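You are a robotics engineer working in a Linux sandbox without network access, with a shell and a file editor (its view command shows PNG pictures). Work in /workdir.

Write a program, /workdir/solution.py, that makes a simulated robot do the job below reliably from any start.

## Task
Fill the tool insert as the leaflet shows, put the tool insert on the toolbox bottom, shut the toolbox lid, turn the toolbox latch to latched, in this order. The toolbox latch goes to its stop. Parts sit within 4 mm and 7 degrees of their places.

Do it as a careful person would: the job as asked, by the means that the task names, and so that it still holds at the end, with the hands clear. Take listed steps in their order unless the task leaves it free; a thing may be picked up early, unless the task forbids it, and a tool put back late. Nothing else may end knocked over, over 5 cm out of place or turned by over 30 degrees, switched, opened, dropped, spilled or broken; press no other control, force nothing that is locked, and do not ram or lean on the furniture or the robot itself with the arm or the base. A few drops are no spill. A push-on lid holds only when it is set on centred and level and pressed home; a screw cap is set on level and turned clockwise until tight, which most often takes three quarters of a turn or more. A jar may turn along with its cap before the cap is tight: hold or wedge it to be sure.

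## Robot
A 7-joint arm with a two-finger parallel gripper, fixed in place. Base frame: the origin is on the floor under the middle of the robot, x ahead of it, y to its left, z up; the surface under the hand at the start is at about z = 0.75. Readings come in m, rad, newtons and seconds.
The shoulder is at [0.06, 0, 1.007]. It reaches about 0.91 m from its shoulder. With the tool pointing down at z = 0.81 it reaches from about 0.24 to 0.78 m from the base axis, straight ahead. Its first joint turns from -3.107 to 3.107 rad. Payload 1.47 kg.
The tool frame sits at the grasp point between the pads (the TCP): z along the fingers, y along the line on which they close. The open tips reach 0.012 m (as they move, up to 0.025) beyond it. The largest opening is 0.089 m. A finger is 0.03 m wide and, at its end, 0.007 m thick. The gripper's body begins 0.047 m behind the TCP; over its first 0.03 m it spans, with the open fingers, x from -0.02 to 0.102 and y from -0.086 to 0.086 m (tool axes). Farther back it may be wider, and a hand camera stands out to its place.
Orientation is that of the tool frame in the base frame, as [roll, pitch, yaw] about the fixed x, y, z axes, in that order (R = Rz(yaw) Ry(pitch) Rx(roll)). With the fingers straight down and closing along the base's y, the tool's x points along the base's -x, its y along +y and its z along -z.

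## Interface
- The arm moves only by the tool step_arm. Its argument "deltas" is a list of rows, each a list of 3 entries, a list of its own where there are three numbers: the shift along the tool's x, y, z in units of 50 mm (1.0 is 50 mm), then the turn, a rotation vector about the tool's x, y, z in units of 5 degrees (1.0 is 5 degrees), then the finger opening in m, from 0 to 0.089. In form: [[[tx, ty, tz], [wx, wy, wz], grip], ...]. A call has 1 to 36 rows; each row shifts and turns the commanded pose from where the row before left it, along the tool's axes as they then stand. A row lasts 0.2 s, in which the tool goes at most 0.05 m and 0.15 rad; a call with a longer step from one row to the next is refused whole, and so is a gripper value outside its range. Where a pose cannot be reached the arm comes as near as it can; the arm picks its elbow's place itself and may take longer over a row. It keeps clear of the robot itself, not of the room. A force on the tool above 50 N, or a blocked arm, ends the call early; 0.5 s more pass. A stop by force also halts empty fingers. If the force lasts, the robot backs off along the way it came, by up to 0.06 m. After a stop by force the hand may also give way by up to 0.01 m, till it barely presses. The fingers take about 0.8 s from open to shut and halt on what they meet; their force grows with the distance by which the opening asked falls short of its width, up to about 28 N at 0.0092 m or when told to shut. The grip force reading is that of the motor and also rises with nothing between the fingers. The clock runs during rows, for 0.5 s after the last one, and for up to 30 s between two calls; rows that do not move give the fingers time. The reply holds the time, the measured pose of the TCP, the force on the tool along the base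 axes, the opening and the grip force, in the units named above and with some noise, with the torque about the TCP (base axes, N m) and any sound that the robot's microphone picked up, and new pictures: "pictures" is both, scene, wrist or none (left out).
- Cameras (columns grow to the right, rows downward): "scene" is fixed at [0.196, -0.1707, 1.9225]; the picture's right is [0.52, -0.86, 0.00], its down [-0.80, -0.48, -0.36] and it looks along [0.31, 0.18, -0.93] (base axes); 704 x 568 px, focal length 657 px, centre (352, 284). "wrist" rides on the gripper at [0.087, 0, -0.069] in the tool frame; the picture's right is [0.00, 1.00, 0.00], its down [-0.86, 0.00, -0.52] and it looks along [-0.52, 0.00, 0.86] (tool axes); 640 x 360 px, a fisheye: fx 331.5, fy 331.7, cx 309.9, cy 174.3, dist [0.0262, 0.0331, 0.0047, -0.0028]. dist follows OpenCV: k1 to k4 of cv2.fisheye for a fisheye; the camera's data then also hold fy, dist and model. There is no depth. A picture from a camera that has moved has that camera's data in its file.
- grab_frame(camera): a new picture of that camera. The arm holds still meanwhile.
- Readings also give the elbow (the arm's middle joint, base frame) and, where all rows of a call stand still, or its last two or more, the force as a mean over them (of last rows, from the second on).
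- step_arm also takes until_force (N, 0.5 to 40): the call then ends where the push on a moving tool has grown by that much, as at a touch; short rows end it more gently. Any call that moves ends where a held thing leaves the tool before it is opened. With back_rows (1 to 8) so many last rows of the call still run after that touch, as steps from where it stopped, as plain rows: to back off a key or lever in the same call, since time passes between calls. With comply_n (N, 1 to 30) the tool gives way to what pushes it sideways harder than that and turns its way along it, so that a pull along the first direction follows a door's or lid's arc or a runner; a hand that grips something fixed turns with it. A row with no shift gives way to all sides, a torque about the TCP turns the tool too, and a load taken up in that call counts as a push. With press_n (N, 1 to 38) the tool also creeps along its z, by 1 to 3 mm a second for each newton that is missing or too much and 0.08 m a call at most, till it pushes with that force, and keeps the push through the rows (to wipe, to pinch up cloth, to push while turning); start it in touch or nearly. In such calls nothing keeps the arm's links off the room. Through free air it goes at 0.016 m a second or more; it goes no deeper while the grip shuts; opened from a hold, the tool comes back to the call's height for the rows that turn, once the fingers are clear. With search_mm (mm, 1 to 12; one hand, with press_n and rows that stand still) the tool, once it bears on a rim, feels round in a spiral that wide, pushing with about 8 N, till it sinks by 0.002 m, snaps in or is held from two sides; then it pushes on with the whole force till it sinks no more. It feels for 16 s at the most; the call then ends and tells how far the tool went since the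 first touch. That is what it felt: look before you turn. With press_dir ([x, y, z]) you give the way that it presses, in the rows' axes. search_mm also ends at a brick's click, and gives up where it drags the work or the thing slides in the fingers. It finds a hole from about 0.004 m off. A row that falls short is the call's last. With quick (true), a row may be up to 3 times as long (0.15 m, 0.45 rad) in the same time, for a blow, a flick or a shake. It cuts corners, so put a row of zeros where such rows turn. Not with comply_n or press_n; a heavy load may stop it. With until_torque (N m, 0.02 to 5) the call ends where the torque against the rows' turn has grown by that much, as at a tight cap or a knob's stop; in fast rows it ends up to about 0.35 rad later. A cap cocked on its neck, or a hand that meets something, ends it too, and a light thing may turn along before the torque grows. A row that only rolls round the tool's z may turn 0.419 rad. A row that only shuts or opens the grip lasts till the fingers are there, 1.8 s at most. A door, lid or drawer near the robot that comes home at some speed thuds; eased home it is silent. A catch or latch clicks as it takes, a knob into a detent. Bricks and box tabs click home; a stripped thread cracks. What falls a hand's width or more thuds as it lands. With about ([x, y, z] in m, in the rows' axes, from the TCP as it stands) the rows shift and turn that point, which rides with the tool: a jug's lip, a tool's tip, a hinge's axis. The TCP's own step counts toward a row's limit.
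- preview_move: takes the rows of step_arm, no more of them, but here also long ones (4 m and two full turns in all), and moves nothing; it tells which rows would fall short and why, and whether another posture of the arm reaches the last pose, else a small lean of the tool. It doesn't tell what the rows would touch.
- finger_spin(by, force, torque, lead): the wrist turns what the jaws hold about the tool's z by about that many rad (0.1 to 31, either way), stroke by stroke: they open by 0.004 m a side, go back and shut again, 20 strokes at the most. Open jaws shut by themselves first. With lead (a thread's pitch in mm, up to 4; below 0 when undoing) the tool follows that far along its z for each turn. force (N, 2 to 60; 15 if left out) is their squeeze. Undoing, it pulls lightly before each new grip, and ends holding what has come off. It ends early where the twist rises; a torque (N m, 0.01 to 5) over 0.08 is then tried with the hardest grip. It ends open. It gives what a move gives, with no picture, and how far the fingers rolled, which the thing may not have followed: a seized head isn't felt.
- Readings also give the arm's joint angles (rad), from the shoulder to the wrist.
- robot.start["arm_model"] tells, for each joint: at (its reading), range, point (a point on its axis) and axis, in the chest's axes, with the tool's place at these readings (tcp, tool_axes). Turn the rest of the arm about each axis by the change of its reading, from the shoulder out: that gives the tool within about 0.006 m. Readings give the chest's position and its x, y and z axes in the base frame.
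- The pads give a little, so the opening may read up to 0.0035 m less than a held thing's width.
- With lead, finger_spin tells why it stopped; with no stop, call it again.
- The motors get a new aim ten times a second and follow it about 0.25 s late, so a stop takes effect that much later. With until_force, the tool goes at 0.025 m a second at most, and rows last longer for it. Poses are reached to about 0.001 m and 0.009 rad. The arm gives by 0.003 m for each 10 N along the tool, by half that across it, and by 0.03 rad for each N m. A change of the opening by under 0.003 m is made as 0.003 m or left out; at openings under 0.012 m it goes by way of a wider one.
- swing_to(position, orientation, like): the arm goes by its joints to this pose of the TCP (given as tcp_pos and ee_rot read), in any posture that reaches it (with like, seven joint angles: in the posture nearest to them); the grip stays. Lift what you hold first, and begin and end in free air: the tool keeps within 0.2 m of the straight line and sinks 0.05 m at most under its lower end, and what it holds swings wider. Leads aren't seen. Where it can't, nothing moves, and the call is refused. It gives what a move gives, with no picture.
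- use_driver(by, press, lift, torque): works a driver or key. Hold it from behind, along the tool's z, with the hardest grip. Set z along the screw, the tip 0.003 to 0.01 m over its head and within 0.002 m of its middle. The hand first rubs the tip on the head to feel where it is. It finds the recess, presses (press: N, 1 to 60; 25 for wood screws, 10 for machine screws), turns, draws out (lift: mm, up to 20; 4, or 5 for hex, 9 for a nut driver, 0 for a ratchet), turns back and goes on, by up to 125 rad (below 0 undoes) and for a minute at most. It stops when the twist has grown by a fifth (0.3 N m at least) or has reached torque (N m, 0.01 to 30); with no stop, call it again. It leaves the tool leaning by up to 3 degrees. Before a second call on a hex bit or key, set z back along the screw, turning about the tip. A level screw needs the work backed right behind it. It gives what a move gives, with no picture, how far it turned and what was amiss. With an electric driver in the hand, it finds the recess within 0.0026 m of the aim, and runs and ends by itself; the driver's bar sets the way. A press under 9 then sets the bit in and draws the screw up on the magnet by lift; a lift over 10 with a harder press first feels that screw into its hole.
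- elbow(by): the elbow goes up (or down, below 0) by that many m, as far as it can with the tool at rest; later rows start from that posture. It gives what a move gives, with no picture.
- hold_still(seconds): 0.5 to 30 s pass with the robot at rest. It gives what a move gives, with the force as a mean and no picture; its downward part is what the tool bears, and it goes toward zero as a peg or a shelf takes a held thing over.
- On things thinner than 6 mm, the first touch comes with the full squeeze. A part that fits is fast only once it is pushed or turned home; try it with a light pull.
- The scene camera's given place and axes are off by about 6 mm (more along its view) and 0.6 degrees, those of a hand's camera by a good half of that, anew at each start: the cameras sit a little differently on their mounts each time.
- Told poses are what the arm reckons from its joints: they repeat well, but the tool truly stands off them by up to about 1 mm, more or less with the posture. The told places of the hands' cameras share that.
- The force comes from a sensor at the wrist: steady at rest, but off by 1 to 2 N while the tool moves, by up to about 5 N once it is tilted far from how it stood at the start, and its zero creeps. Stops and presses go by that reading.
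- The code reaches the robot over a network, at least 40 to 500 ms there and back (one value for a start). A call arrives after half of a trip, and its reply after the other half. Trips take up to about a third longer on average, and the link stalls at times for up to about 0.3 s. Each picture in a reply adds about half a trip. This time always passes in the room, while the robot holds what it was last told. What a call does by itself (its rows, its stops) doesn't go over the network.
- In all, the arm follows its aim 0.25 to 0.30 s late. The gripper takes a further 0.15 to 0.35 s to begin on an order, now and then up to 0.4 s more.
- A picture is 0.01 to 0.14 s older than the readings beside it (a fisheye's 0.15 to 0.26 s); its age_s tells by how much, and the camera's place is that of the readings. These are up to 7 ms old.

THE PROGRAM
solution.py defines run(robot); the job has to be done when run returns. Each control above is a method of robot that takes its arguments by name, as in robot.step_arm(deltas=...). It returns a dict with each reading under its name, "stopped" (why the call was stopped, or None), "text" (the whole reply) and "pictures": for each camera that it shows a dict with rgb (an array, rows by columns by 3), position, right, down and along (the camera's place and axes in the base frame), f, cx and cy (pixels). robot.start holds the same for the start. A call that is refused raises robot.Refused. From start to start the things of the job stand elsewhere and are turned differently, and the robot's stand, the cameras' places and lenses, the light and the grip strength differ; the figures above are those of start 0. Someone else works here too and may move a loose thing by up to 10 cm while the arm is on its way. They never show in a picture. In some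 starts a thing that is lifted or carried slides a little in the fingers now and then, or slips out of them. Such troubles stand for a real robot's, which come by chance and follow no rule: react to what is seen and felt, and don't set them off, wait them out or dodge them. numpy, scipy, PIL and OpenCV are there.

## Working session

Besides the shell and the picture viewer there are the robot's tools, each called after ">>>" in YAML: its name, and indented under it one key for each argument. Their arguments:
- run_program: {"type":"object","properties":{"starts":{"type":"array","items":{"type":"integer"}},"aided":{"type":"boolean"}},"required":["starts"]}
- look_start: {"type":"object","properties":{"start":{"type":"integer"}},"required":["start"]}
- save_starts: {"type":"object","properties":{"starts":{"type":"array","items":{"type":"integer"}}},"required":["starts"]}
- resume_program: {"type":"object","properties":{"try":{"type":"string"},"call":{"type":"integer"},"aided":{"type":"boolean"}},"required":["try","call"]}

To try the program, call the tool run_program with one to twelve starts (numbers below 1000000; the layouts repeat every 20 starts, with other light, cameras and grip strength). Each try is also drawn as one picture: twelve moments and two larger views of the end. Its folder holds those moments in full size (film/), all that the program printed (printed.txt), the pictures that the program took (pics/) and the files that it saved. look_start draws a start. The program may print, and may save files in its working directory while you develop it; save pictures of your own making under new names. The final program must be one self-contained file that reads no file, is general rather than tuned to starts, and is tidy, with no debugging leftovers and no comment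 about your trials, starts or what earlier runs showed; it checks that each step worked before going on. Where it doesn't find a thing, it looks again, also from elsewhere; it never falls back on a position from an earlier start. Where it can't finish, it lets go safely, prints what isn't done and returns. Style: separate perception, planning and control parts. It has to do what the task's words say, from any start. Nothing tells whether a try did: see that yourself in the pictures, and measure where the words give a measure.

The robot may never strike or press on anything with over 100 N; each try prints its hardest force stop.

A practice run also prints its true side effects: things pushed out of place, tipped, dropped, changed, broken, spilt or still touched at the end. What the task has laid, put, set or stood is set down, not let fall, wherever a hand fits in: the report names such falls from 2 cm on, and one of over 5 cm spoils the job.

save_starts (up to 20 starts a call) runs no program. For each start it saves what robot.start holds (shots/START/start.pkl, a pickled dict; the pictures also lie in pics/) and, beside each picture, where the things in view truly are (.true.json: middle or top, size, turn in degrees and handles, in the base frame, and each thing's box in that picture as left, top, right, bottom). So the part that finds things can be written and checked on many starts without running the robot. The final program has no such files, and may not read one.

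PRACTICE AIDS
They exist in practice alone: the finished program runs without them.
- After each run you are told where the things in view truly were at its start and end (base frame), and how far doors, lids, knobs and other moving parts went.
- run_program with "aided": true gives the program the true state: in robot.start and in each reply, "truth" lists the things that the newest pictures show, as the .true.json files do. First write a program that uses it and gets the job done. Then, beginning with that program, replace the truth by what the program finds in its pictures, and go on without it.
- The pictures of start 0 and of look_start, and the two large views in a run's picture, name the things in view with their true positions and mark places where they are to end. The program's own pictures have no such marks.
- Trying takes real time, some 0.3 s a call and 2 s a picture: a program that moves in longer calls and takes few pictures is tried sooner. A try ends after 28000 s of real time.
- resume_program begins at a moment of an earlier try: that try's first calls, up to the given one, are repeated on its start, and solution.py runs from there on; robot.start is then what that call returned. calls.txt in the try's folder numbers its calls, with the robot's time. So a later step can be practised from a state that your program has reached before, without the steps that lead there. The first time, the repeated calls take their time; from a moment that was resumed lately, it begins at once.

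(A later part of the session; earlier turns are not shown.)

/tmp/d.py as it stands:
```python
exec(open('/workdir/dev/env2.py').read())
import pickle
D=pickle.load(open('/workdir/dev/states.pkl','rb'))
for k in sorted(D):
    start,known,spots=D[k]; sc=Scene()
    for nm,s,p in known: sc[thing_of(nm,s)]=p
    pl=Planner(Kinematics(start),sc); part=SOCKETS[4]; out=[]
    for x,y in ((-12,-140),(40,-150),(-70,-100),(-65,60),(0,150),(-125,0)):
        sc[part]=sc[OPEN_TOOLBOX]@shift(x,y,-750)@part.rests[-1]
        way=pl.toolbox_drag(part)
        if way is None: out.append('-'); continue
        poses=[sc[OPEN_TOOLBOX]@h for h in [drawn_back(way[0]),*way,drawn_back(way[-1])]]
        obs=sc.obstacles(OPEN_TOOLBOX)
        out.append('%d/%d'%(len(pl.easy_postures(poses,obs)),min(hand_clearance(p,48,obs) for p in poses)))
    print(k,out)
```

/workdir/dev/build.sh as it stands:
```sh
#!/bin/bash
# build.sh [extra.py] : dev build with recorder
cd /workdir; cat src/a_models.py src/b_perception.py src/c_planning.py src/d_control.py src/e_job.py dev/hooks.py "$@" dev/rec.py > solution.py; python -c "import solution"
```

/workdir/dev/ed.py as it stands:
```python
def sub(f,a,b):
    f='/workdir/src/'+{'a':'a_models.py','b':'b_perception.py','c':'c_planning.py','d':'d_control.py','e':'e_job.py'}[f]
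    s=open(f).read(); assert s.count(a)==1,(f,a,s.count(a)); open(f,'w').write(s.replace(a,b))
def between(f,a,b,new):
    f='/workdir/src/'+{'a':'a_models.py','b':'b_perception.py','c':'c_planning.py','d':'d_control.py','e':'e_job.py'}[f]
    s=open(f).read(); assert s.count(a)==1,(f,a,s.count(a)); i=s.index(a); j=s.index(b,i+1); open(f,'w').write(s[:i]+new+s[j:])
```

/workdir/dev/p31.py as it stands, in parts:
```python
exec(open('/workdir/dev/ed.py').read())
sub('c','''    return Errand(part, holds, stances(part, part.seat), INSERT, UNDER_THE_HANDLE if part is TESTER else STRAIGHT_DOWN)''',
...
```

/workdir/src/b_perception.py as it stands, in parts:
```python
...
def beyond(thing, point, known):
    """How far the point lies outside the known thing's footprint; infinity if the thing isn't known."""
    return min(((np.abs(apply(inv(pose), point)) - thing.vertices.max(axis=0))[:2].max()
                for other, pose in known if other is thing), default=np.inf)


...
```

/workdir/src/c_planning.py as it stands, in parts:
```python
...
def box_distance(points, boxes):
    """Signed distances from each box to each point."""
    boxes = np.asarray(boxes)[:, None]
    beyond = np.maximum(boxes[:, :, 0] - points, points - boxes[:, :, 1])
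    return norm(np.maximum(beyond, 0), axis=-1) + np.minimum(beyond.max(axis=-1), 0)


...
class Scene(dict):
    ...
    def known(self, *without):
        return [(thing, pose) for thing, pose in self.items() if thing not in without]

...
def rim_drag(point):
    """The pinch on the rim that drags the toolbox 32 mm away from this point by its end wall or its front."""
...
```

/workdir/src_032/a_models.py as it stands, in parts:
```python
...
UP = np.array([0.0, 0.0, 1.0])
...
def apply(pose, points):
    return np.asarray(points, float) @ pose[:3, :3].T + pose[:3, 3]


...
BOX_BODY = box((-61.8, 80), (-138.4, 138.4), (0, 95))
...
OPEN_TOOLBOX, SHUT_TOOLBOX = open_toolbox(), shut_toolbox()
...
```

```bash
cd /workdir; sed -n 285,350p src/a_models.py; sed -n 345,365p src/b_perception.py; sed -n 120,145p src/c_planning.py; sed -n 295,345p src/c_planning.py; sed -n 560,605p src/c_planning.py
```

```text
               ("board", -0.7, np.r_[lattice((-58, 58), (-50, 0, 50), [BOARD_TOP]),
                                     lattice((-35, 0, 35), (-73, 73), [BOARD_TOP])])])

LEAFLET_LEAN = turn(y=-60 * DEG)
LEAFLET_CARD = box((0, 297), (-210, 210), (-1, 1))
LEAFLET = Thing("leaflet", [Piece(apply(LEAFLET_LEAN, corners([LEAFLET_CARD])), "white")],
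                [("white", 1.0, apply(LEAFLET_LEAN, lattice((8, 50), np.linspace(-200, 200, 9), [0]))),
                 ("wood", 2.0, np.r_[lattice([-12], np.linspace(-200, 200, 9), [0]), lattice([0], (-225, 225), [0])])])

# The toolbox's frame lies on the table under the middle of its free bottom, with x toward the hinge.
BOX_FLOOR = 4.0
BOX_BODY = box((-61.8, 80), (-138.4, 138.4), (0, 95))
HINGE = (85.5, 0.0, 95.0)
LATCH_PIVOT = (-65.0, 0.0, 78.0)
LATCH_SWEEP = box((-95, -62), (-14, 14), (50, 105))
LID_OPEN = 120 * DEG
LID_BODY = box((-147.3, -5.5), (-137.3, 137.3), (0, 45))
LID_TAB = box((-154.8, -146), (-16.6, 16.6), (-4, 5))
SHUT_TAB = lattice((-67.5, -66), (-10, -5, 0, 5, 10), [100])
OPEN_TRAY = box((52, 120), (-130, 130), (100, 134))


def lid_pose(angle):
    """The lid's frame, on the hinge, in the toolbox's frame."""
    return shift(*HINGE) @ turn(y=angle)


def shell(*levels):
    """Points round a body with rounded corners, from its (front, back, half width, height) at several levels."""
    return np.vstack([rounded_outline((front, back), (-y, y), z, 11.5) for front, back, y, z in levels])


RIM = shell((-60.5, 80, 138.9, 88.7), (-60.5, 80, 138.9, 95))
TUB = shell((-52.2, 72, 124.9, 0), (-57.5, 77, 133.8, 88.7))
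LID = shell((-146.5, 0, 138.9, 0.7), (-139.7, -8.8, 132.9, 29.5), (-127.1, -20.8, 125.7, 40.3))
ACROSS = np.linspace(-120, 120, 5)
ROUND_THE_BOX = ("wood", 1.0, np.r_[lattice([-85], ACROSS[[0, 1, 3, 4]], [50]), lattice((-40, 20), (-160, 160), [95])])


def open_toolbox():
    lid = lid_pose(LID_OPEN)
    pieces = [Piece(RIM, "black", hollow=True), Piece(apply(lid, LID), "lid"),
              Piece(apply(lid, corners([LID_TAB])), "lid"),
              *blocks(box((-82, -57), (-20, 20), (44, 84)), box((52, 125), (-142, 142), (95, 134)),
                      box((-57, -52), (-130, 130), (0, 94)),
                      *(box((-55, 76), (side * 128, side * 134), (0, 94)) for side in (1, -1)))]
    probes = [("black", 1.0, lattice((-48, 0, 50), ACROSS, [95])),
              ("lid", 1.5, apply(lid, lattice([-125], ACROSS, [20]))), ROUND_THE_BOX]
    marks = [straight_mark("white", (-48.9, -110, BOX_FLOOR), (-48.9, 110, BOX_FLOOR), (-1, 0, 0))]
    marks += [straight_mark("white", (-40, y, BOX_FLOOR), (58, y, BOX_FLOOR), (0, np.sign(y), 0))
              for y in (-124.4, 124.4)]
    return Thing("open toolbox", pieces, probes, marks=marks)


def shut_toolbox():
    pieces = [Piece(RIM, "black"), Piece(TUB, "black"), Piece(apply(lid_pose(0.0), LID), "lid"),
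              *blocks(box((-82, -57), (-20, 20), (44, 104)), box((-56, 76), (-130, 130), (0, 3)))]
    return Thing("shut toolbox", pieces, [("lid", 1.0, lattice((-40, 55), ACROSS, [133])), ROUND_THE_BOX])


OPEN_TOOLBOX, SHUT_TOOLBOX = open_toolbox(), shut_toolbox()

CAMERA_AT = np.array([87.0, 0.0, -69.0])
CAMERA_LOOKS = unit([-0.52, 0.0, 0.86])


    if part.is_socket:
        return pose @ turn(z=np.pi)
    middle = part.probes[0][2].mean(axis=0)
    turned = turn(z=np.pi) @ frame(pose[:3, :3])
    origin = apply(pose, middle) - apply(turned, middle)
    return shift(*origin[:2], pose[2, 3]) @ turned


def beyond(thing, point, known):
    """How far the point lies outside the known thing's footprint; infinity if the thing isn't known."""
    return min(((np.abs(apply(inv(pose), point)) - thing.vertices.max(axis=0))[:2].max()
                for other, pose in known if other is thing), default=np.inf)


def grounds(point, known):
    """The heights of the open surfaces on which a part may rest at this point: the table and the board."""
    off_board, off_insert = beyond(BOARD, point, known), beyond(INSERT, point, known)
    return [ground for ground, here in ((0.0, off_board > -6), (BOARD_TOP, off_board < 6 or off_board == np.inf))
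            if here and off_insert > 0]


        points = np.vstack([box_top(b, 4.0) for b in INSERT_BOXES] + [box_top(PLATE, 6.0)])
        return np.vstack([spheres_at(points, 0.0), pegs])
    if thing is BOARD:
        return spheres_at(box_top(BOARD_SLAB + [[-1.5, -1.5, 0], [1.5, 1.5, 0]], 5.0), 0.0)
    if thing is LEAFLET:
        return spheres_at(apply(LEAFLET_LEAN, box_top(LEAFLET_CARD, 20.0)), 10.0)
    is_open = thing is OPEN_TOOLBOX
    points = [box_surface(BOX_BODY, 20.0, (0, 1)), apply(lid_pose(LID_OPEN * is_open), box_surface(LID_BODY, 20.0)),
              box_surface(OPEN_TRAY if is_open else LATCH_SWEEP, 20.0)]
    return spheres_at(np.vstack(points), 10.0)


def box_distance(points, boxes):
    """Signed distances from each box to each point."""
    boxes = np.asarray(boxes)[:, None]
    beyond = np.maximum(boxes[:, :, 0] - points, points - boxes[:, :, 1])
    return norm(np.maximum(beyond, 0), axis=-1) + np.minimum(beyond.max(axis=-1), 0)


def hand_clearance(hand, gap, obstacles, within=45.0):
    """The least distance of the hand from the obstacles, up to `within`."""
    boxes = np.array(hand_boxes(gap))
    local = moved(inv(hand), obstacles)
    pad = within + local[:, 3:]
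    near = (local[:, :3] > boxes.min(axis=(0, 1)) - pad) & (local[:, :3] < boxes.max(axis=(0, 1)) + pad)
    local = local[near.all(axis=1)]
    return Errand(part, holds, [(0.0, part.seat)], INSERT, UNDER_THE_HANDLE if part is TESTER else STRAIGHT_DOWN)


def stow_errand():
    places = [(0.0, shift(2, 0, BOX_FLOOR + PLATE_TOP) @ turn(z=side * np.pi / 2)) for side in (1, -1)]
    return Errand(INSERT, handle_holds(), places, OPEN_TOOLBOX, PAST_THE_TRAY)


# ---- The hand's paths at the toolbox, in its frame

OPEN_AT_TOOLBOX = 48.0


def rim_drag(point):
    """The pinch on the rim that drags the toolbox 32 mm away from this point by its end wall or its front."""
    side = np.copysign(1.0, point[1])
    if abs(point[1]) - BOX_BODY[1, 1] > BOX_BODY[0, 0] - point[0]:
        pinch, way = shift(-15, side * 134.5, 103) @ hand_pose(0.0), np.array([0, -side, 0])
    else:
        pinch, way = shift(-56.5, side * 50, 103) @ hand_pose(side * np.pi / 2), np.array([1, 0, 0])
    return [shift(*distance * way) @ pinch for distance in range(0, 33, 2)]


def on_lid_tab(angle):
    """The hand as it pinches the lid's tab; it pitches so as to stay clear of the lid and the table."""
    pitch = np.interp(angle, (0, 65 * DEG, LID_OPEN), (80 * DEG, 100 * DEG, 45 * DEG))
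    return shift(*apply(lid_pose(angle), (-150.8, 0, 4.5))) @ hand_pose(0.0, pitch) @ shift(12.5, 0, -21.5)


def lid_arc():
    """The lid's way from open to shut; it is eased home."""
    return [on_lid_tab(angle * DEG) for angle in np.r_[np.arange(120, 5, -2.5), np.arange(5, -0.1, -0.5)]]


def drawn_back(hand):
    return hand @ shift(z=-40)


def latch_lift():
    """The pinch that swings the hanging latch out."""
    pinch = shift(*apply(turn(y=8 * DEG), (0, 0, -24))) @ hand_pose(0.0, 70 * DEG) @ shift(-4, 0, -18)
    return [shift(*LATCH_PIVOT) @ turn(y=angle * DEG) @ pinch for angle in range(0, 61, 3)]


def latch_push():
    """The path on which the shut fingers push the latch up from below."""
    return [shift(*LATCH_PIVOT) @ shift(x, 0, z) @ hand_pose(0.0, 70 * DEG) @ shift(-15.5, 0, -25)
            for x, z in ((-55, -29), (-12, -29), (-13, -22), (-14, -15), (-17, -5), (-18, 4), (-55, -6))]


def latch_twist():
            places = [shift(*way) @ pose for way in np.vstack([45 * circle(8), 90 * circle(8)])]
            rooms = [cdist(apply(place, box_top(PLATE, 10.0)), others[:, :3]).min() for place in places]
            places = [(100 / room, place) for room, place in zip(rooms, places) if room > 20]
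            yield Errand(INSERT, handle_holds(), places, None, STRAIGHT_DOWN)
        elif stands(pose):
            flip = turn(z=np.pi * (rise_of(pose) < 0))
            holds = [(cost, held @ flip) for cost, held in upright_holds(thing)]
            yield self.table_errand(thing, holds, [thing.rests[0] @ flip])
        else:
            holds = level_holds(thing, range(-45, 46, 15), range(-18, 19, 6), shallow=(3.5, 2.0))
            yield self.table_errand(thing, holds, thing.rests[-1:])
            if thing.is_socket:
                yield self.table_errand(thing, end_holds(thing), thing.rests[-1:], by_the_ends=True)

    def blockers(self, part):
        """The loose things that keep the fingers off the part, first those of the grasp that needs fewest moved."""
        scene = self.scene
        loose = [other for other in PARTS if other in scene and other is not part]
        if not scene.on_insert(part):
            loose = [other for other in loose if other not in scene.seated] + [INSERT]
        spheres = {thing: scene.spheres(scene.group(thing)) for thing in loose}
        fixed = scene.spheres(set(scene).difference([part], *map(scene.group, loose)))
        options = []
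        for errand in self.errands_aside(part):
            gap = errand.width + OPEN_TO_TAKE
            for (_, held), (_, stance) in itertools.product(errand.holds, stances(part, scene[part], ROLLS)):
                way = [shift(z=height) @ stance @ inv(held) for height in (HOVER, 25, 12, 0)]
                if self._crowding(way, gap, fixed) < np.inf:
                    things = [thing for thing in loose if self._crowding(way, gap, spheres[thing]) == np.inf]
                    if things not in options and self.posture(way, fixed) is not None:
                        options.append(things)
        return dict.fromkeys(thing for option in sorted(options, key=len) for thing in option)

    def toolbox_drag(self, part):
        """The way that drags the toolbox off a part beside it, or None if that is of no use or knocks something."""
        pose = self.scene[OPEN_TOOLBOX]
        way = rim_drag(apply(inv(pose), self.scene[part][:3, 3]))
        after = moved(pose @ way[-1] @ inv(way[0]), spheres_of(OPEN_TOOLBOX))
        others = self.scene.spheres(set(self.scene) - {OPEN_TOOLBOX, part})
        is_beside = 0 < beyond(OPEN_TOOLBOX, self.scene[part][:3, 3], self.scene.known()) + 20 < 80
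        return way if is_beside and cdist(after[:, :3], others[:, :3]).min() > 10 else None

    def own_errand(self, part):
        """The part's next errand on its way to its seat. A socket has to be stood hex end up first."""
        pose = self.scene[part]
        if not part.is_socket or rise_of(pose) > np.pi / 4:
```

```bash
cd /workdir; cat src/e_job.py
```

```text
# ======================================================================================
# The job
# ======================================================================================

class Setback(Exception):
    """A step didn't work."""


class NoWay(Setback):
    """The arm has no way to a pose."""


class NoRoom(Setback):
    """The fingers can't get at a thing."""


class GaveUp(Exception):
    """A step didn't work however often it was tried."""


class Worker:
    """The robot's skills: it travels, finds things, and takes and puts them."""

    def __init__(self, robot):
        self.arm, self.camera, self.scene = Arm(robot), Camera(), Scene()
        self.kinematics = Kinematics(robot.start)
        self.planner = Planner(self.kinematics, self.scene)
        self.errand = None      # the errand of the thing in the hand
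        self.held = None        # that thing's pose in the hand
        self.missed = {}        # for a thing, the ways along which it has just been looked at in vain
        self.astray = set()     # the things that turned out not to be where they were last seen
        self.toolbox_dragged = False

    @property
    def carried(self):
        return self.errand and self.errand.thing

    def on_table(self, bearing, radius):
        return (self.kinematics.shoulder + apply(turn(z=bearing), (radius, 0, 0))) * (1, 1, 0) + TABLE * UP

    # ---- Travelling

    def feel_load(self):
        """Note where the thing in the hand now is, or that it has slipped out."""
        thing = self.carried
        if thing:
            pose = self.arm.pose @ self.held
            self.scene.place(thing, pose)
            if self.arm.gap < 0.45 * thing.width:
                self.errand = None
                self.scene.place(thing, shift(*pose[:2, 3]) @ turn(z=heading_of(pose)) @ thing.rests[0])
                raise Setback(f"the {thing.name} slipped out of the fingers")

    def move(self, *poses, **options):
        arrived = self.arm.move(*poses, **options)
        self.feel_load()
        if not arrived:
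            raise Setback("the hand was stopped on its way")

    def lower(self, *poses, step=3.0):
        self.move(*poses, step=step, turn_step=1.5 * DEG, until_force=5)

    def swing(self, hand, joints, halvings=2):
        start = self.arm.joints
        arrived = self.arm.swing(hand, joints)
        self.feel_load()
        if not arrived:
            if self.arm.stopped:
                raise Setback("the arm was stopped on its way")
            if not halvings:
                raise NoWay("the arm couldn't swing over")
            middle = (start + joints) / 2
            self.swing(self.kinematics.forward(middle)[0], middle, halvings - 1)
            self.swing(hand, joints, halvings - 1)

    def travel(self, hand, joints):
        if joints is None:
            raise NoWay("the place is out of reach")
        route = self.planner.route(self.arm.joints, joints, self.arm.gap, self.carried)
        if self.carried is INSERT:
            poses = self.planner.level_carry(self.arm.joints, route, self.held)
            self.move(*poses[:-1], hand, step=14, turn_step=4 * DEG, until_force=10)
            return
        for stop in route:
            self.swing(hand if stop is joints else self.kinematics.forward(stop)[0], stop)

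    def back_off(self):
        """Come free after a setback: open what holds nothing, and go up."""
        if not self.carried and self.arm.opening == 0:
            self.arm.fingers(min(self.arm.gap + 8, 89))
        if self.arm.aim[2, 2] > -np.cos(45 * DEG):
            self.arm.move(drawn_back(self.arm.aim), step=5.0, until_force=10)
        lift = TABLE + 90 - lowest_point(self.arm.aim, self.arm.gap)
        if lift > 0:
            self.arm.move(shift(z=lift) @ self.arm.aim, step=5.0, until_force=10)

    # ---- Finding things

    def look(self):
        view = View(self.arm.look(), self.camera, self.arm.pose, self.arm.gap)
        self.feel_load()
        return view

    def look_at(self, target, distance, heading, pitches, shunned=()):
        """A view of the target from about this side, or None if there is no safe one."""
        found = self.planner.viewpoint(target, distance, heading, pitches, self.arm.gap, self.carried, shunned)
        try:
            self.travel(*found or (None, None))
        except NoWay:
            return None
        return self.look()

    def views_of(self, plans, shunned=()):
        """The views that these (target, distance, heading, pitches) give, each along another way."""
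        views = []
        for plan in plans:
            views += filter(None, [self.look_at(*plan, [*shunned, *(view.way for view in views)])])
        return views

    def close_views(self, thing):
        return self.views_of(self.planner.close_looks(thing), self.missed.get(thing, ()))

    def sight(self, thing, views, target, span=130):
        """Find the thing in the views: where it was last seen, else up to `span` from the target."""
        last, known = self.scene.get(thing), self.scene.known(thing)
        fits = [] if last is None else [locate(thing, last, views, known)]
        if fits and not is_sure(fits[0]) and thing in SCREWDRIVERS and len(views) > 1:
            fits.append(locate_on_cradles(thing, last, views, known))
        if views and span and not any(map(is_sure, fits)):
            fits.append(detect(thing, views, square_around(target, span), self.scene.known(*self.scene.group(thing))))
        fit = max(filter(None, fits), key=lambda fit: fit.score, default=None)
        if fit:
            self.scene.place(thing, fit.pose)
        return fit is not None

    def sight_neighbours(self, thing, views):
        """Find the loose parts that were last seen near the thing, and those of its kind not yet seen."""
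        target = self.scene[thing][:3, 3]
        for part in PARTS:
            pose = self.scene.get(part)
            may_be_near = part.is_socket == thing.is_socket if pose is None else norm(pose[:3, 3] - target) < 120
            if may_be_near and part not in (thing, self.carried, *self.scene.seated):
                would_show = pose is None or well_shown(part, pose, views, self.scene.known(part))
                self.sight(part, views, target, 130 if would_show else 0)

    def measure(self, thing):
        """Fit the thing in two close views, and anew if they were badly aimed. Returns the views, or None."""
        for _ in range(3):
            expected, views = self.scene[thing], self.close_views(thing)
            missed = self.missed.pop(thing, [])
            if not self.sight(thing, views, expected[:3, 3]):
                self.missed[thing] = missed[-2:] + [view.way for view in views]
                return None
            distance, angle = apart(expected, self.scene[thing])
            if distance < 25 and np.sin(angle) < 0.4:
                break
        self.sight_neighbours(thing, views)
        return views

    def find(self, thing):
        """Measure the thing where it was last seen; failing that, look for it round there and all over the table."""
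        self.astray.discard(thing)
        views = thing in self.scene and self.measure(thing)
        last = self.scene[thing if thing in self.scene else INSERT][:3, 3]
        targets = [self.on_table(bearing * DEG, radius) for bearing in range(-100, 76, 25) for radius in (420, 660)]
        distance = 300 if isinstance(thing, Part) else 450
        for target in [last, *sorted(targets, key=lambda target: norm(target - last))]:
            if not views:
                view = self.look_at(target, distance, self.kinematics.bearing(target), (15, 31, 45))
                views = view and self.sight(thing, [view], target, 0.8 * distance) and self.measure(thing)
        if not views:
            raise Setback(f"the {thing.name} can't be found")
        return views

    def keep_up_with(self, thing, view, least=0.5, clear=0.7):
        """Correct the thing's pose by a view on the way to it. Only a fit with clear support may move it far."""
        pose, known = self.scene[thing], self.scene.known(thing)
        fit = track(thing, pose, [view], (3, 3, 0, 0, 0, 0.05 * (not stands(pose))), 6, known, least=least)
        if fit is None and showing(thing, pose, [view], known):
            self.astray.add(thing)
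            raise Setback(f"the {thing.name} isn't where it was")
        if fit and (fit.support[0] > clear or apart(pose, fit.pose)[0] < 1.2):
            self.scene.place(thing, fit.pose)

    # ---- Taking and putting

    def take(self, errand, grasp):
        thing = errand.thing
        self.scene.seated.discard(thing)
        self.arm.fingers(errand.width + OPEN_TO_TAKE)
        way = self.planner.way_to_grasp(errand, grasp)
        self.travel(way[0], self.planner.posture(way, self.scene.obstacles(thing)))
        for stage, step in ((1, 4.0), (2, 1.5)):
            self.keep_up_with(thing, self.look())
            self.lower(self.planner.way_to_grasp(errand, grasp)[stage], step=step)
        if thing is not INSERT and not stands(self.scene[thing]):
            self.arm.move(shift(z=-2) @ self.arm.aim, step=0.6, until_force=3.5)    # as deep as the table allows
        self.arm.fingers(0)
        if not thing.width - 3 < self.arm.gap < errand.width + 2:
            raise Setback(f"the fingers didn't get hold of the {thing.name}")
        self.errand, self.held = errand, inv(self.arm.pose) @ self.scene[thing]
        if thing is not INSERT and not errand.by_the_ends:
            self.held = pinched(self.held)
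        self.check_hold(self.look(), resting=True)
        self.move(*self.planner.way_down(errand, self.arm.aim)[-2::-1], step=6.0)

    def check_hold(self, view, resting=False):
        """See how the thing now lies in the fingers."""
        thing = self.carried
        pads = self.arm.pose @ shift(z=finger_tip(self.errand.width) - 5)
        fit = track_in_hand(thing, self.scene[thing], view, pads, self.scene.known(thing), resting)
        if fit:
            self.held = inv(self.arm.pose) @ fit.pose
            self.feel_load()

    def put(self):
        errand, thing = self.errand, self.carried
        found = (self.planner.place_for(errand, self.held)
                 or self.planner.place_for(errand, self.held, give=2.0 if errand.carrier else 12.0))
        if found is None:
            raise Setback(f"the {thing.name} can't be put in its place as it is held")
        way = self.planner.way_to_place(errand, found[1], self.held)
        self.travel(way[0], self.planner.posture(way, self.scene.obstacles(thing)))
        for stage in (0, 1):
            if stage:
                self.lower(way[1], step=4.0)
            view = self.look()
            self.check_hold(view)
            if errand.carrier:
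                self.keep_up_with(errand.carrier, view)
            way = self.planner.way_to_place(errand, found[1], self.held)
        self.lower(*way[1:-1], shift(z=13) @ way[-1], step=1.5)
        self.set_down(way[-1])
        place = self.planner.carrier_pose(errand) @ found[1]
        if errand.carrier and thing.is_socket:
            self.work_onto_peg(place, way[-1])
        self.let_go()
        self.scene.place(thing, place)
        self.move(*way[-2::-1], step=6.0)

    def set_down(self, hand):
        """Go the last stretch by touch."""
        aim = shift(*0.7 * self.arm.lag(self.held[:3, 3])) @ hand
        self.arm.move(shift(z=12.5) @ aim, shift(z=-3) @ aim, step=0.6, until_force=3.5)
        self.feel_load()

    def work_onto_peg(self, place, hand):
        """After an early touch, see whether the socket has slid in the fingers; if not, dab round for the peg."""
        socket, limit, first_touch = self.carried, place[2, 3] + 5, self.arm.pose[2, 3]
        if self.scene[socket][2, 3] > limit:
            self.check_hold(self.look())
        if self.scene[socket][2, 3] <= limit:
            return
        for offset in apply(turn(z=heading_of(hand)), np.vstack([1.8 * circle(6), 3.3 * circle(8)])):
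            self.set_down(shift(*offset) @ hand)
            if self.arm.pose[2, 3] < first_touch - PEG_HEIGHT / 2:
                return
        raise Setback(f"the {socket.name} didn't go down over its peg")

    def let_go(self):
        self.arm.fingers(self.errand.width + OPEN_TO_LEAVE)
        self.errand = None

    def deliver(self):
        """Put the thing in the hand in its place. After a setback, look anew, but never tilt the insert for it."""
        for tries_left in (2, 1, 0):
            try:
                return self.put()
            except Setback as setback:
                if not (self.carried and tries_left) or self.errand.carrier is OPEN_TOOLBOX:
                    raise
                print("Setback:", setback)
                self.back_off()
                if self.errand.carrier:
                    self.find(self.errand.carrier)

    def put_aside(self, taken_from):
        """Put the thing in the hand on a free spot, the insert back; failing that, down where it is."""
        thing = self.carried
        self.back_off()
        self.errand = (Errand(INSERT, [], [(0.0, taken_from)], None, STRAIGHT_DOWN) if thing is INSERT
                       else self.planner.table_errand(thing, [], thing.rests, self.errand.by_the_ends))
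        try:
            self.deliver()
        finally:
            if self.carried:
                self.arm.move(shift(z=TABLE - lowest_point(self.arm.aim, self.arm.gap)) @ self.arm.aim,
                              step=2.0, until_force=3.5)
                self.feel_load()
                self.let_go()

    def do_errand(self, errands):
        """Do the first of the errands for which there is a grasp. It ends with the hand empty."""
        errand, grasp = self.planner.first_doable(errands)
        if errand is None:
            raise NoRoom("the fingers have no room")
        taken_from = self.scene[errand.thing]
        try:
            self.take(errand, grasp)
            self.deliver()
        finally:
            if self.carried:
                self.put_aside(taken_from)

    # ---- Moving the toolbox and what is hinged to it; the ways are given in its frame

    def begin_at(self, toolbox, way):
        """Go to the beginning of the way in a posture that allows all of it."""
        poses = [self.scene[toolbox] @ hand for hand in way]
        for joints in self.planner.easy_postures(poses, self.scene.obstacles(toolbox)):
            self.travel(poses[0], joints)
            if self.arm.can_follow(poses[::len(poses) // 35 + 1][1:] + poses[-1:]):
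                self.keep_up_with(toolbox, self.look(), least=0.35, clear=0.78)
                return
        raise Setback("the arm has no posture for this move")

    def along(self, toolbox, way, **options):
        self.move(*(self.scene[toolbox] @ hand for hand in way), **options)

    def lead(self, toolbox, way, squeezed):
        """Pinch what is at the way's start, lead it along if it is there, and draw back."""
        self.arm.fingers(OPEN_AT_TOOLBOX)
        self.begin_at(toolbox, [drawn_back(way[0]), *way, drawn_back(way[-1])])
        try:
            self.along(toolbox, way[:1], step=3.0, until_force=5)
            self.arm.fingers(squeezed)
            if self.arm.gap > squeezed + 1:
                self.along(toolbox, way[1:])
        finally:
            self.arm.fingers(OPEN_AT_TOOLBOX)
            self.arm.move(drawn_back(self.arm.aim), step=8.0)

    def drag_toolbox_off(self, part):
        """Make room for a part that has come to lie by the toolbox; only once, so that the box stays near its place."""
        way = not self.toolbox_dragged and self.planner.toolbox_drag(part)
        if way:
            self.find(OPEN_TOOLBOX)
            self.toolbox_dragged = True
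            self.astray.add(OPEN_TOOLBOX)
            self.lead(OPEN_TOOLBOX, way, 0)
            self.scene[OPEN_TOOLBOX] = self.scene[OPEN_TOOLBOX] @ way[-1] @ inv(way[0])


class Job(Worker):
    """The task's steps, each with its check."""

    def attempt(self, step, *things, tries):
        """Repeat a step until it tells that it is done. What has gone astray is found first."""
        trouble = "its check failed"
        for _ in range(tries):
            try:
                for thing in self.astray.intersection(self.scene):
                    self.find(thing)
                if step(*things):
                    return
            except (Setback, self.arm.robot.Refused) as setback:
                trouble = setback
                print("Setback:", setback)
                self.back_off()
        raise GaveUp(trouble)

    def survey(self):
        """Look over the table from high up until the insert and the toolbox are found. Returns the views."""
        shots = []
        for bearings in ((30, -5, -40, -70), (-105, 65), (100, -140)):
            for bearing in np.array(bearings) * DEG:
                self.travel(*self.planner.viewpoint(self.on_table(bearing, 560), 470, bearing, [31], self.arm.gap)
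                            or (None, None))
                shots.append((self.arm.look(), self.camera, self.arm.pose, self.arm.gap))
            self.camera.balance([shot[0] for shot in shots[:3]])
            views, area = [View(*shot) for shot in shots], square_around(self.kinematics.shoulder, 900)
            self.scene.clear()
            for thing, cell in ((OPEN_TOOLBOX, 8), (LEAFLET, 8), (INSERT, 4), (BOARD, 4)):
                score, pose = search(thing, thing.rests[0], views, area, cell, self.scene.known())[0]
                if score > 0.5:
                    self.scene[thing] = pose
            if INSERT in self.scene and OPEN_TOOLBOX in self.scene:
                return views
        raise Setback("the tool insert and the open toolbox can't both be found")

    def learn_camera_mount(self):
        """Calibrate the camera by views of the insert from above and from four sides."""
        target = self.scene[INSERT][:3, 3]
        view = self.look_at(target, 300, self.kinematics.bearing(target), (31, 20))
        score, pose = search(INSERT, INSERT.rests[0], [view], square_around(target, 150), 3)[0] if view else (0, None)
        if score < 0.4:
            raise Setback("the tool insert isn't where it was")
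        self.scene[INSERT] = pose
        views = [self.look_at(apply(pose, (60, 0, 0)), 190, heading_of(pose) + side * DEG, (15, 0, 25))
                 for side in (-90, 0, 90, 180)]
        pose = calibrate(self.camera, INSERT, pose, [view, *filter(None, views)])
        if pose is None:
            raise Setback("the views of the tool insert don't agree")
        self.scene[INSERT] = pose

    def take_stock(self):
        """Note where the things are, and where the table is free."""
        overview = self.survey()
        self.learn_camera_mount()
        self.sight(OPEN_TOOLBOX, overview, self.scene[OPEN_TOOLBOX][:3, 3], span=0)
        for part in SCREWDRIVERS:
            self.sight(part, overview, self.on_table(-40 * DEG, 520), 480)
        if BOARD in self.scene:
            target, views = self.scene[BOARD][:3, 3], self.close_views(BOARD)
            for thing in (BOARD, *SOCKETS):
                self.sight(thing, views, target)
        spots = [self.on_table(bearing * DEG, radius) for bearing in range(-75, 61, 5) for radius in (420, 480, 540)]
        self.scene.free_spots = bare_table(overview, spots)
        return True

    def note_seat(self, part):
        """Tell whether the part was last seen in its seat, and note it."""
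        distance, angle = apart(self.scene[part], self.scene[INSERT] @ part.seat)
        if distance < (2.7 if part.is_socket else 3.2) and angle < 5 * DEG:
            self.scene.seated.add(part)
        return part in self.scene.seated

    def check_seat(self, part, views):
        """Tell whether the views show the part in its seat, and note it."""
        self.scene.seated.discard(part)
        fit = track_in_seat(part, self.scene[INSERT] @ part.seat, views, self.scene.known(part))
        if fit:
            self.scene[part] = fit.pose
        return fit is not None and self.note_seat(part)

    def is_found_in_seat(self, part):
        """Find the part, wherever it is. Tell whether that is in its seat, and note it."""
        views = self.find(part)
        if part.is_socket:
            self.scene[part] = hex_first(part, self.scene[part], views)
        if not self.scene.on_insert(part):
            return False
        self.keep_up_with(INSERT, views[-1])
        return self.note_seat(part)

    def seat(self, part):
        """Bring the part into its seat, or one step nearer to it. Tells whether it is seated."""
        if self.is_found_in_seat(part):
            return True
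        try:
            self.do_errand(self.planner.errands_for(part))
        except NoRoom:
            self.drag_toolbox_off(part)
            raise
        if apart(self.scene[part], self.scene[INSERT] @ part.seat)[0] > 15:
            return False
        view = self.look()
        self.keep_up_with(INSERT, view)
        return self.check_seat(part, [view])

    def fill_insert(self):
        """Seat the parts, then any that had to make room for another, and check them all."""
        for part in PARTS * 2:
            if part not in self.scene.seated:
                self.attempt(self.seat, part, tries=18)
        views = self.find(INSERT)
        for part in SCREWDRIVERS:
            self.check_seat(part, views)
        views = self.views_of(self.planner.looks_at_pegs())
        self.sight(INSERT, views, self.scene[INSERT][:3, 3], 40)
        for part in SOCKETS:
            self.check_seat(part, views)
        return all(part in self.scene.seated or self.is_found_in_seat(part) for part in PARTS)

    def insert_is_stowed(self):
        return norm(apply(inv(self.scene[OPEN_TOOLBOX]), self.scene[INSERT][:3, 3])[:2]) < 8

    def parts_stayed_seated(self):
        """Look down into the toolbox from several sides, until each part has shown in its seat."""
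        unseen, target = PARTS, self.scene[INSERT][:3, 3]
        for side in (0, 90, -90, 45, -45):
            view = self.look_at(target, 260, heading_of(self.scene[OPEN_TOOLBOX]) + side * DEG, (31, 25, 38))
            if view and self.sight(INSERT, [view], target, 40):
                unseen = [part for part in unseen if not self.check_seat(part, [view])]
            if not unseen:
                return True
        return False

    def stow_insert(self):
        self.find(OPEN_TOOLBOX)
        if not self.insert_is_stowed():
            self.attempt(self.fill_insert, tries=2)
            self.do_errand([stow_errand()])
        return self.parts_stayed_seated() and self.insert_is_stowed()

    def lid_is_shut(self):
        """Measure the toolbox as a shut one; if it doesn't look so, note it as open again."""
        self.scene[SHUT_TOOLBOX] = self.scene.pop(OPEN_TOOLBOX)
        if not self.measure(SHUT_TOOLBOX):
            self.scene[OPEN_TOOLBOX] = self.scene.pop(SHUT_TOOLBOX)
        return SHUT_TOOLBOX in self.scene

    def shut_lid(self):
        self.find(OPEN_TOOLBOX)
        try:
            self.lead(OPEN_TOOLBOX, lid_arc(), 31)
        except Setback as setback:
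            print("Setback:", setback)
        self.arm.heard = ""
        return self.lid_is_shut()

    def push_latch_up(self):
        way = latch_push()
        self.arm.fingers(0)
        self.begin_at(SHUT_TOOLBOX, way)
        self.along(SHUT_TOOLBOX, way[1:2], step=6.0, until_force=8)
        self.along(SHUT_TOOLBOX, way[2:-1], step=2.0)
        self.along(SHUT_TOOLBOX, way[-1:], step=8.0)

    def is_latched(self):
        views = self.find(SHUT_TOOLBOX)
        return "click" in self.arm.heard and tab_is_covered(self.scene[SHUT_TOOLBOX], views)

    def turn_latch(self):
        if self.is_latched():
            return True
        self.lead(SHUT_TOOLBOX, latch_lift(), 33)
        self.push_latch_up()
        self.lead(SHUT_TOOLBOX, latch_twist(), 30)
        return self.is_latched()

    def run(self):
        steps = {"finding the things": self.take_stock, "filling the tool insert": self.fill_insert,
                 "putting the insert into the toolbox": self.stow_insert,
                 "shutting the lid": self.shut_lid, "latching the toolbox": self.turn_latch}
        for index, step in enumerate(steps.values()):
            try:
                self.attempt(step, tries=3)
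            except GaveUp as trouble:
                print(f"Not done: {', '.join(list(steps)[index:])} ({trouble}).")
                return
        print("Done.")


def run(robot):
    Job(robot).run()
```

```bash
cd /workdir; export OMP_NUM_THREADS=1 OPENBLAS_NUM_THREADS=1; cat > /tmp/e.py <<'EOF'
exec(open('/workdir/dev/ed.py').read())
sub('c','''        way = rim_drag(apply(inv(pose), self.scene[part][:3, 3]))
''','''        point = apply(inv(pose), self.scene[part][:3, 3])
        way = rim_drag(point)
''')
sub('c','''        is_beside = 0 < beyond(OPEN_TOOLBOX, self.scene[part][:3, 3], self.scene.known()) + 20 < 80
''','''        is_beside = -20 < box_distance(point + 40 * UP, [BOX_BODY]).item() < 60
''')
EOF
python /tmp/e.py; dev/build.sh; python /tmp/d.py 2>&1 | cut -c1-200 | tail -22; cat dev/hooks.py dev/rec.py dev/stress.py; grep -n "== " runs/033_start202/p.txt | head -40
```

```text
0 ['7/45', '7/45', '7/45', '7/45', '7/45', '-']
1 ['7/45', '7/45', '7/45', '7/45', '0/45', '-']
2 ['7/45', '7/45', '7/45', '7/45', '0/45', '-']
3 ['7/45', '7/45', '7/45', '7/45', '7/45', '-']
4 ['7/45', '7/45', '7/45', '7/45', '0/45', '-']
5 ['7/45', '7/45', '7/45', '7/45', '7/45', '-']
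6 ['7/45', '7/45', '7/45', '7/45', '7/45', '-']
7 ['7/45', '7/45', '7/45', '7/45', '-', '-']
8 ['7/45', '7/45', '7/45', '7/45', '7/45', '-']
9 ['7/45', '7/45', '7/45', '7/45', '0/45', '-']
10 ['7/45', '7/45', '7/45', '7/45', '0/45', '-']
11 ['7/45', '7/45', '7/45', '7/45', '-', '-']
12 ['7/45', '7/45', '7/45', '7/45', '0/45', '-']
13 ['7/45', '7/45', '7/45', '7/45', '7/45', '-']
14 ['7/45', '7/45', '7/45', '7/45', '-', '-']
15 ['7/45', '7/45', '7/45', '7/45', '7/45', '-']
16 ['7/45', '7/45', '7/45', '7/45', '-', '-']
17 ['7/45', '7/45', '7/45', '7/45', '7/45', '-']
18 ['7/45', '7/45', '7/45', '7/45', '7/45', '-']
19 ['7/45', '7/45', '7/45', '7/45', '7/45', '-']

# ---- dev hooks
np.set_printoptions(precision=1,suppress=True,linewidth=200)
JOB=[None]; QUIET=[0]
def _d(a,b,axes=None):
    axes=level_frame(a) if axes is None else axes
    return np.r_[(b[:3,3]-a[:3,3])@axes[:3,:3], turn_vector(b@inv(a))@axes[:3,:3]/DEG]
def _pk(known): return [(t.name,t is SHUT_TOOLBOX,p) for t,p in known]
_track=track
def track(thing,guess,views,leeway,reach=8.0,known=(),axes=None,least=0.5):
    import sys
    if QUIET[0]: return _track(thing,guess,views,leeway,reach,known,axes,least)
    who=sys._getframe(1).f_code.co_name
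    keep=[]; global fit_outline; _f=fit_outline
    def spy(*a,**k):
        keep.append(_f(*a,**k)); return keep[-1]
    fit_outline=spy
    try: f=_track(thing,guess,views,leeway,reach,known,axes,least)
    finally: fit_outline=_f
    g=keep[0] if keep else None
    if views: LOG[-1].setdefault('fits',[]).append(dict(who=who,thing=thing.name,shut=thing is SHUT_TOOLBOX,guess=guess,pose=g and g.pose,support=g and g.support,strain=g and g.strain,colour=g and g.colour,ok=f is not None,leeway=leeway,axes=axes,views=[v.index for v in views],mount=views[0].camera.mount.copy(),gains=views[0].camera.gains,known=_pk(known)))
    dbg('  fit',who[:7],thing.name[:10],'ok' if f else 'FAIL',*(() if g is None else (np.round(100*np.array(g.support)).astype(int),'c%.2f'%g.colour,'s%.1f'%g.strain,_d(guess,g.pose,axes))))
    return f
_detect=detect
def detect(thing,views,area,known):
    t=time.time(); QUIET[0]+=1
    try: f=_detect(thing,views,area,known)
    finally: QUIET[0]-=1
    LOG[-1].setdefault('detects',[]).append(dict(thing=thing.name,shut=thing is SHUT_TOOLBOX,pose=f and f.pose,area=area,views=[v.index for v in views],mount=views[0].camera.mount.copy(),gains=views[0].camera.gains,known=_pk(known)))
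    dbg('  detect',thing.name[:10],*(['NONE'] if f is None else (np.round(100*np.array(f.support)).astype(int),'c%.2f'%f.colour,'s%.1f'%f.strain,f.pose[:3,3],'%d/%d'%(heading_of(f.pose)/DEG,rise_of(f.pose)/DEG))),'%.1fs'%(time.time()-t)); return f
_hex=hex_evidence
def hex_evidence(socket,pose,view):
    e=_hex(socket,pose,view); dbg('  hex',socket.name[:6],'%d/%d'%(heading_of(pose)/DEG,rise_of(pose)/DEG),'%.2f'%e); return e
_View=View
class View(_View):
    def __init__(s,picture,*a):
        _View.__init__(s,picture,*a); s.index=picture.get('index')
def _wrap(cls,name):
    f=getattr(cls,name)
    def g(self,*a,**k):
        JOB[0]=self; tag(name+' '+' '.join(getattr(x,'name','') or getattr(getattr(x,'thing',None),'name','') for x in a))
        if name in('seat','fill_insert','stow_insert','shut_lid','turn_latch'):
            LOG[-1]['state']=dict(step=name,mount=self.camera.mount.copy(),gains=self.camera.gains,known=_pk(self.scene.known()),seated=[t.name for t in self.scene.seated],spots=self.scene.free_spots,opening=self.arm.opening)
        dbg('==',TAG[0],'@%d'%(len(LOG)-1), self.carried.name if self.carried else '')
        try: return f(self,*a,**k)
        except Setback as e:
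            if not hasattr(e,'said'): e.said=1; dbg('!! SETBACK',e,'@%d'%(len(LOG)-1))
            raise
    setattr(cls,name,g)
for _n in ('find','take','put','back_off','put_aside','lead'): _wrap(Worker,_n)
for _n in ('survey','learn_camera_mount','take_stock','seat','fill_insert','stow_insert','shut_lid','turn_latch'): _wrap(Job,_n)
_tab=tab_is_covered
def tab_is_covered(pose,views):
    dbg('  tab',[colour_share(view,"lid",apply(pose,SHUT_TAB),()).mean().round(2) for view in views]); return _tab(pose,views)

# ---- dev recorder
import pickle, time, traceback
LOG=[]; TAG=['']; TRUTH={}
def dbg(*a):
    print(*a, file=open('p.txt','a'))
def tag(t): TAG[0]=t
class Recorder:
    def __init__(s, robot):
        s._r=robot; s.Refused=robot.Refused; s.start=dict(robot.start)
        if 'arm_model' not in s.start: s.start['arm_model']=ARM_MODEL
        s._keep('start',{},s.start)
    def _keep(s,name,kw,r):
        for p in (r.get('pictures') or {}).values(): p['index']=len(LOG)
        r=dict(r); pics=r.get('pictures') or {}
        if name=='preview_move': dbg('   preview',r['text'][:200].replace('\n',' | '))
        r['pictures']={c:{k:v for k,v in p.items() if k!='rgb'} for c,p in pics.items()}
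        for t in r.get('truth',[]) or []: TRUTH[t['name']]=t
        LOG.append(dict(call=name,kw=kw,r=r,tag=TAG[0]))
        if 'tcp_pos' in r:
            known=('t:','tcp_pos','ee_rot','wrist_force','mean force','moment','finger_gap','grasp_force','joint','elbow','chest','joints allow')
            extra=[l for l in r['text'].split('\n') if not l.startswith(known)] if name!='start' else []
            dbg('   #%d'%(len(LOG)-1),name[:5],len(kw.get('deltas',[])),{k:v for k,v in kw.items() if k not in('deltas','position','orientation','like','pictures')} or '','t',r['t'],np.round(np.array(r['tcp_pos'])*1000,1).tolist(),'F',r.get('mean force',r['wrist_force']),'g',round(r['finger_gap']*1000,1),r['grasp_force'],'q',np.round(r['joint angles'],2).tolist(),'PIC' if pics else '',extra or '',r['stopped'] or '')
    def __getattr__(s,name):
        f=getattr(s._r,name)
        def g(**kw):
            try: r=f(**kw)
            except s.Refused as e:
                dbg('   refused',name,str(e)[:200]); raise
            s._keep(name,kw,r); return r
        return g
ARM_MODEL={'at': [1.20515, -0.4962, -0.57125, 1.72613, -0.26948, 1.83417, -2.52235], 'range': [[-3.05433, 3.05433], [-2.02458, 2.05949], [-3.05433, 3.05433], [-0.05236, 3.15905], [-3.05433, 3.05433], [-1.65806, 3.10669], [-3.05433, 3.05433]], 'point': [[0.06, 0.0, 0.0], [0.06, 0.0, 0.0], [0.0101, -0.1303, 0.2577], [0.0505, -0.1041, 0.2787], [0.3161, 0.0597, 0.4398], [0.3161, 0.0597, 0.4398], [0.3779, 0.1038, 0.3427]], 'axis': [[0.0, 0.0, 1.0], [-0.9339, 0.3575, 0.0], [-0.1702, -0.4445, 0.8794], [-0.6156, 0.7448, 0.2574], [0.7865, 0.5604, 0.2597], [-0.5804, 0.8144, 0.0003], [-0.0008, -0.0002, -1.0]], 'tcp': [0.3778, 0.1038, 0.1929], 'tool_axes': [[-1.0, 0.0001, 0.0008], [0.0001, 1.0, -0.0002], [-0.0008, -0.0002, -1.0]]}
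_run=run
def run(robot):
    t0=time.time()
    try: _run(Recorder(robot))
    except Exception:
        dbg(traceback.format_exc()); raise
    finally:
        pickle.dump(LOG,open('log.pkl','wb')); dbg('real s',round(time.time()-t0))

# ---- dev stress: let parts go near their seats, and bias the in-hand estimate of sockets
_S={}
def _plan(self):
    if not _S:
        rng=_S['rng']=np.random.default_rng(int(1e4*np.abs(self.arm.joints).sum()))
        order=list(rng.permutation(6))
        _S['drop']={SOCKETS[order[0]],SOCKETS[order[1]],SCREWDRIVERS[rng.integers(4)]}
        _S['bias']={SOCKETS[k]:rng.uniform(1.5,3)*circle(12)[rng.integers(12)] for k in order[2:4]}
    return _S['rng']
_put=Worker.put
def put(self):
    rng=_plan(self); thing=self.carried
    if thing in _S['drop'] and self.errand.carrier is INSERT:
        _S['drop'].discard(thing)
        found=self.planner.place_for(self.errand,self.held,give=2.0)
        if found:
            hand=self.planner.way_to_place(self.errand,found[1],self.held)[0]
            hand=shift(*hand[:3,3])@shift(*rng.normal(0,14,2),8)@turn(z=rng.normal(0,0.2))@frame(hand[:3,:3])
            joints=self.planner.posture([hand],self.scene.obstacles(thing))
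            if joints is not None:
                self.travel(hand,joints); dbg('DROP',thing.name)
                self.arm.opening=self.errand.width+6
                self.arm.move(shift(*rng.normal(0,8,2))@self.arm.aim,step=3.0); self.arm.fingers(self.errand.width+6); self.arm.fingers(0); self.feel_load()
    return _put(self)
Worker.put=put
_set_down=Worker.set_down
def set_down(self,hand):
    if self.errand.carrier is INSERT and self.carried in _S['bias']:
        dbg('  dab',self.carried.name,_S['bias'][self.carried]); hand=shift(*_S['bias'][self.carried])@hand
    return _set_down(self,hand)
Worker.set_down=set_down
_let_go=Worker.let_go
def let_go(self):
    _S['bias'].pop(self.carried,None); return _let_go(self)
Worker.let_go=let_go
2:== take_stock  @0 
3:== survey  @0 
12:== learn_camera_mount  @8 
46:== fill_insert  @24 
47:== seat big cross-head screwdriver @24 
48:== find big cross-head screwdriver @24 
56:== take big cross-head screwdriver  @28 
70:== put  @37 big cross-head screwdriver
90:== seat slim flat screwdriver @48 
91:== find slim flat screwdriver @48 
97:== take slim flat screwdriver  @52 
111:== put  @61 slim flat screwdriver
129:== seat slim cross-head screwdriver @70 
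130:== find slim cross-head screwdriver @70 
136:== take slim cross-head screwdriver  @74 
150:== put  @83 slim cross-head screwdriver
168:== seat mains tester @92 
169:== find mains tester @92 
175:== take mains tester  @96 
189:== put  @105 mains tester
207:== seat green socket @114 
208:== find green socket @114 
221:== take green socket  @118 
234:== put  @127 green socket
252:== seat yellow socket @136 
253:== find yellow socket @136 
265:== take yellow socket  @140 
278:== put  @149 yellow socket
296:== seat red socket @158 
297:== find red socket @158 
310:== take red socket  @164 
323:== put  @173 red socket
343:== seat pink socket @184 
344:== find pink socket @184 
357:== take pink socket  @190 
370:== put  @199 pink socket
388:== seat purple socket @208 
389:== find purple socket @208 
401:== take purple socket  @216 
416:== put  @227 purple socket
```

```bash
cd /workdir; grep -n "== \|!!" runs/033_start202/p.txt | sed -n 38,75p | cut -c1-160; sed -n 520,560p src/c_planning.py; sed -n 600,640p src/c_planning.py
```

```text
389:== find purple socket @208 
401:== take purple socket  @216 
416:== put  @227 purple socket
431:== seat purple socket @237 
432:== find purple socket @237 
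440:== take purple socket  @241 
455:== put  @252 purple socket
463:!! SETBACK the purple socket slipped out of the fingers @257
464:== back_off  @257 
467:== seat purple socket @259 
468:== find purple socket @259 
476:== take purple socket  @263 
489:== put  @272 purple socket
492:!! SETBACK the purple socket slipped out of the fingers @274
493:== back_off  @274 
495:== seat purple socket @275 
496:== find purple socket @275 
587:!! SETBACK the purple socket can't be found @327
588:== back_off  @327 
589:== seat purple socket @327 
590:== find purple socket @327 
682:!! SETBACK the purple socket can't be found @380
683:== back_off  @380 
684:== seat purple socket @380 
685:== find purple socket @380 
700:== take red socket  @388 
713:== put  @397 red socket
726:== seat purple socket @405 
727:== find purple socket @405 
739:== take purple socket  @412 
752:== put  @421 purple socket
767:== seat purple socket @431 
768:== find purple socket @431 
776:== take purple socket  @435 
790:== put  @445 purple socket
805:== seat purple socket @455 
806:== find purple socket @455 
814:== take purple socket  @459 
        A hold gets dearer each time it is chosen, so that one that doesn't work isn't repeated for ever.
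        """
        thing, best, least = errand.thing, None, np.inf
        pose, obstacles = self.scene[thing], self.scene.obstacles(thing)
        turns = stances(thing, pose, (0,) if thing is INSERT else ROLLS)
        for cost, held in sorted(errand.holds, key=lambda option: option[0]) if errand.places else ():
            cost += 0.5 * self.times_chosen[held.tobytes()] ** 2
            grasps = [(extra, inv(pose) @ stance @ inv(held)) for extra, stance in turns]
            options = [(extra, grasp, self.way_to_grasp(errand, grasp)) for extra, grasp in grasps
                       if lowest_point(pose @ grasp, errand.width) > TABLE]
            take = self._cheapest(options, errand.width, OPEN_TO_TAKE, obstacles, least - cost, give)
            put = take and self.place_for(errand, held, give, least - cost - take[0])
            if put:
                best, least = (take[1], held), cost + take[0] + put[0]
        return best

    def first_doable(self, errands):
        """The first of the errands that has a grasp, and that grasp; failing that, one with less room."""
        for give, batch in zip(NUDGES, itertools.tee(errands, len(NUDGES))):
            for errand in batch:
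                found = self.grasp_for(errand, give)
                if found:
                    self.times_chosen[found[1].tobytes()] += 1
                    return errand, found[0]
        return None, None

    def table_errand(self, part, holds, rests, by_the_ends=False):
        """To a free spot of the table, in one of these rests; a lying part lies square to the arm."""
        others = self.scene.obstacles(part)
        spots = [spot for spot in self.scene.free_spots if cdist([spot], others[:, :3]).min() > 95]
        spots.sort(key=lambda spot: norm(spot - self.scene[part][:3, 3]))
        places = [(0.0, shift(*spot[:2]) @ turn(z=self.kinematics.bearing(spot) + side * DEG) @ rest)
                  for spot in spots[:4] for rest in rests for side in ((90,) if stands(rest) else (90, -90))]
        return Errand(part, holds, places, None, STRAIGHT_DOWN, by_the_ends)

    def errands_aside(self, thing):
        """The ways to bring a thing, as it stands or lies, to where there is more room."""
        pose = self.scene[thing]
        if thing is INSERT:
            others = self.scene.obstacles(INSERT)
            places = [shift(*way) @ pose for way in np.vstack([45 * circle(8), 90 * circle(8)])]
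        is_beside = -20 < box_distance(point + 40 * UP, [BOX_BODY]).item() < 60
        return way if is_beside and cdist(after[:, :3], others[:, :3]).min() > 10 else None

    def own_errand(self, part):
        """The part's next errand on its way to its seat. A socket has to be stood hex end up first."""
        pose = self.scene[part]
        if not part.is_socket or rise_of(pose) > np.pi / 4:
            return seat_errand(part)
        if stands(pose):
            return self.table_errand(part, tilting_holds(part, hex_up=False), part.rests[1:])
        return self.table_errand(part, tilting_holds(part, hex_up=True), part.rests[:1])

    def for_the_sake_of(self, part, errand):
        """The errand with only those places after which the part's own errand can be done."""
        before, places = self.scene[errand.thing], []
        for cost, place in errand.places:
            self.scene.place(errand.thing, place)
            if self.grasp_for(self.own_errand(part)):
                places.append((cost, place))
        self.scene.place(errand.thing, before)
        return replace(errand, places=places)

    def errands_for(self, part):
        """What may be done next to bring the part to its seat, in order of preference.

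        Failing its own errand, room is made: on the insert, round the insert, then round the part.
        """
        scene = self.scene
        yield self.own_errand(part)
        if scene.on_insert(part):
            for errand in self.errands_aside(part):
                yield from (self.for_the_sake_of(part, errand), errand)
        for stray in PARTS:
            if stray not in (part, *scene.seated) and scene.on_insert(stray):
                yield from self.errands_aside(stray)
        if not scene.on_insert(part):
            for errand in itertools.chain(self.errands_aside(part), self.errands_aside(INSERT)):
                yield self.for_the_sake_of(part, errand)
        for thing in self.blockers(part):
            yield from self.errands_aside(thing)
```

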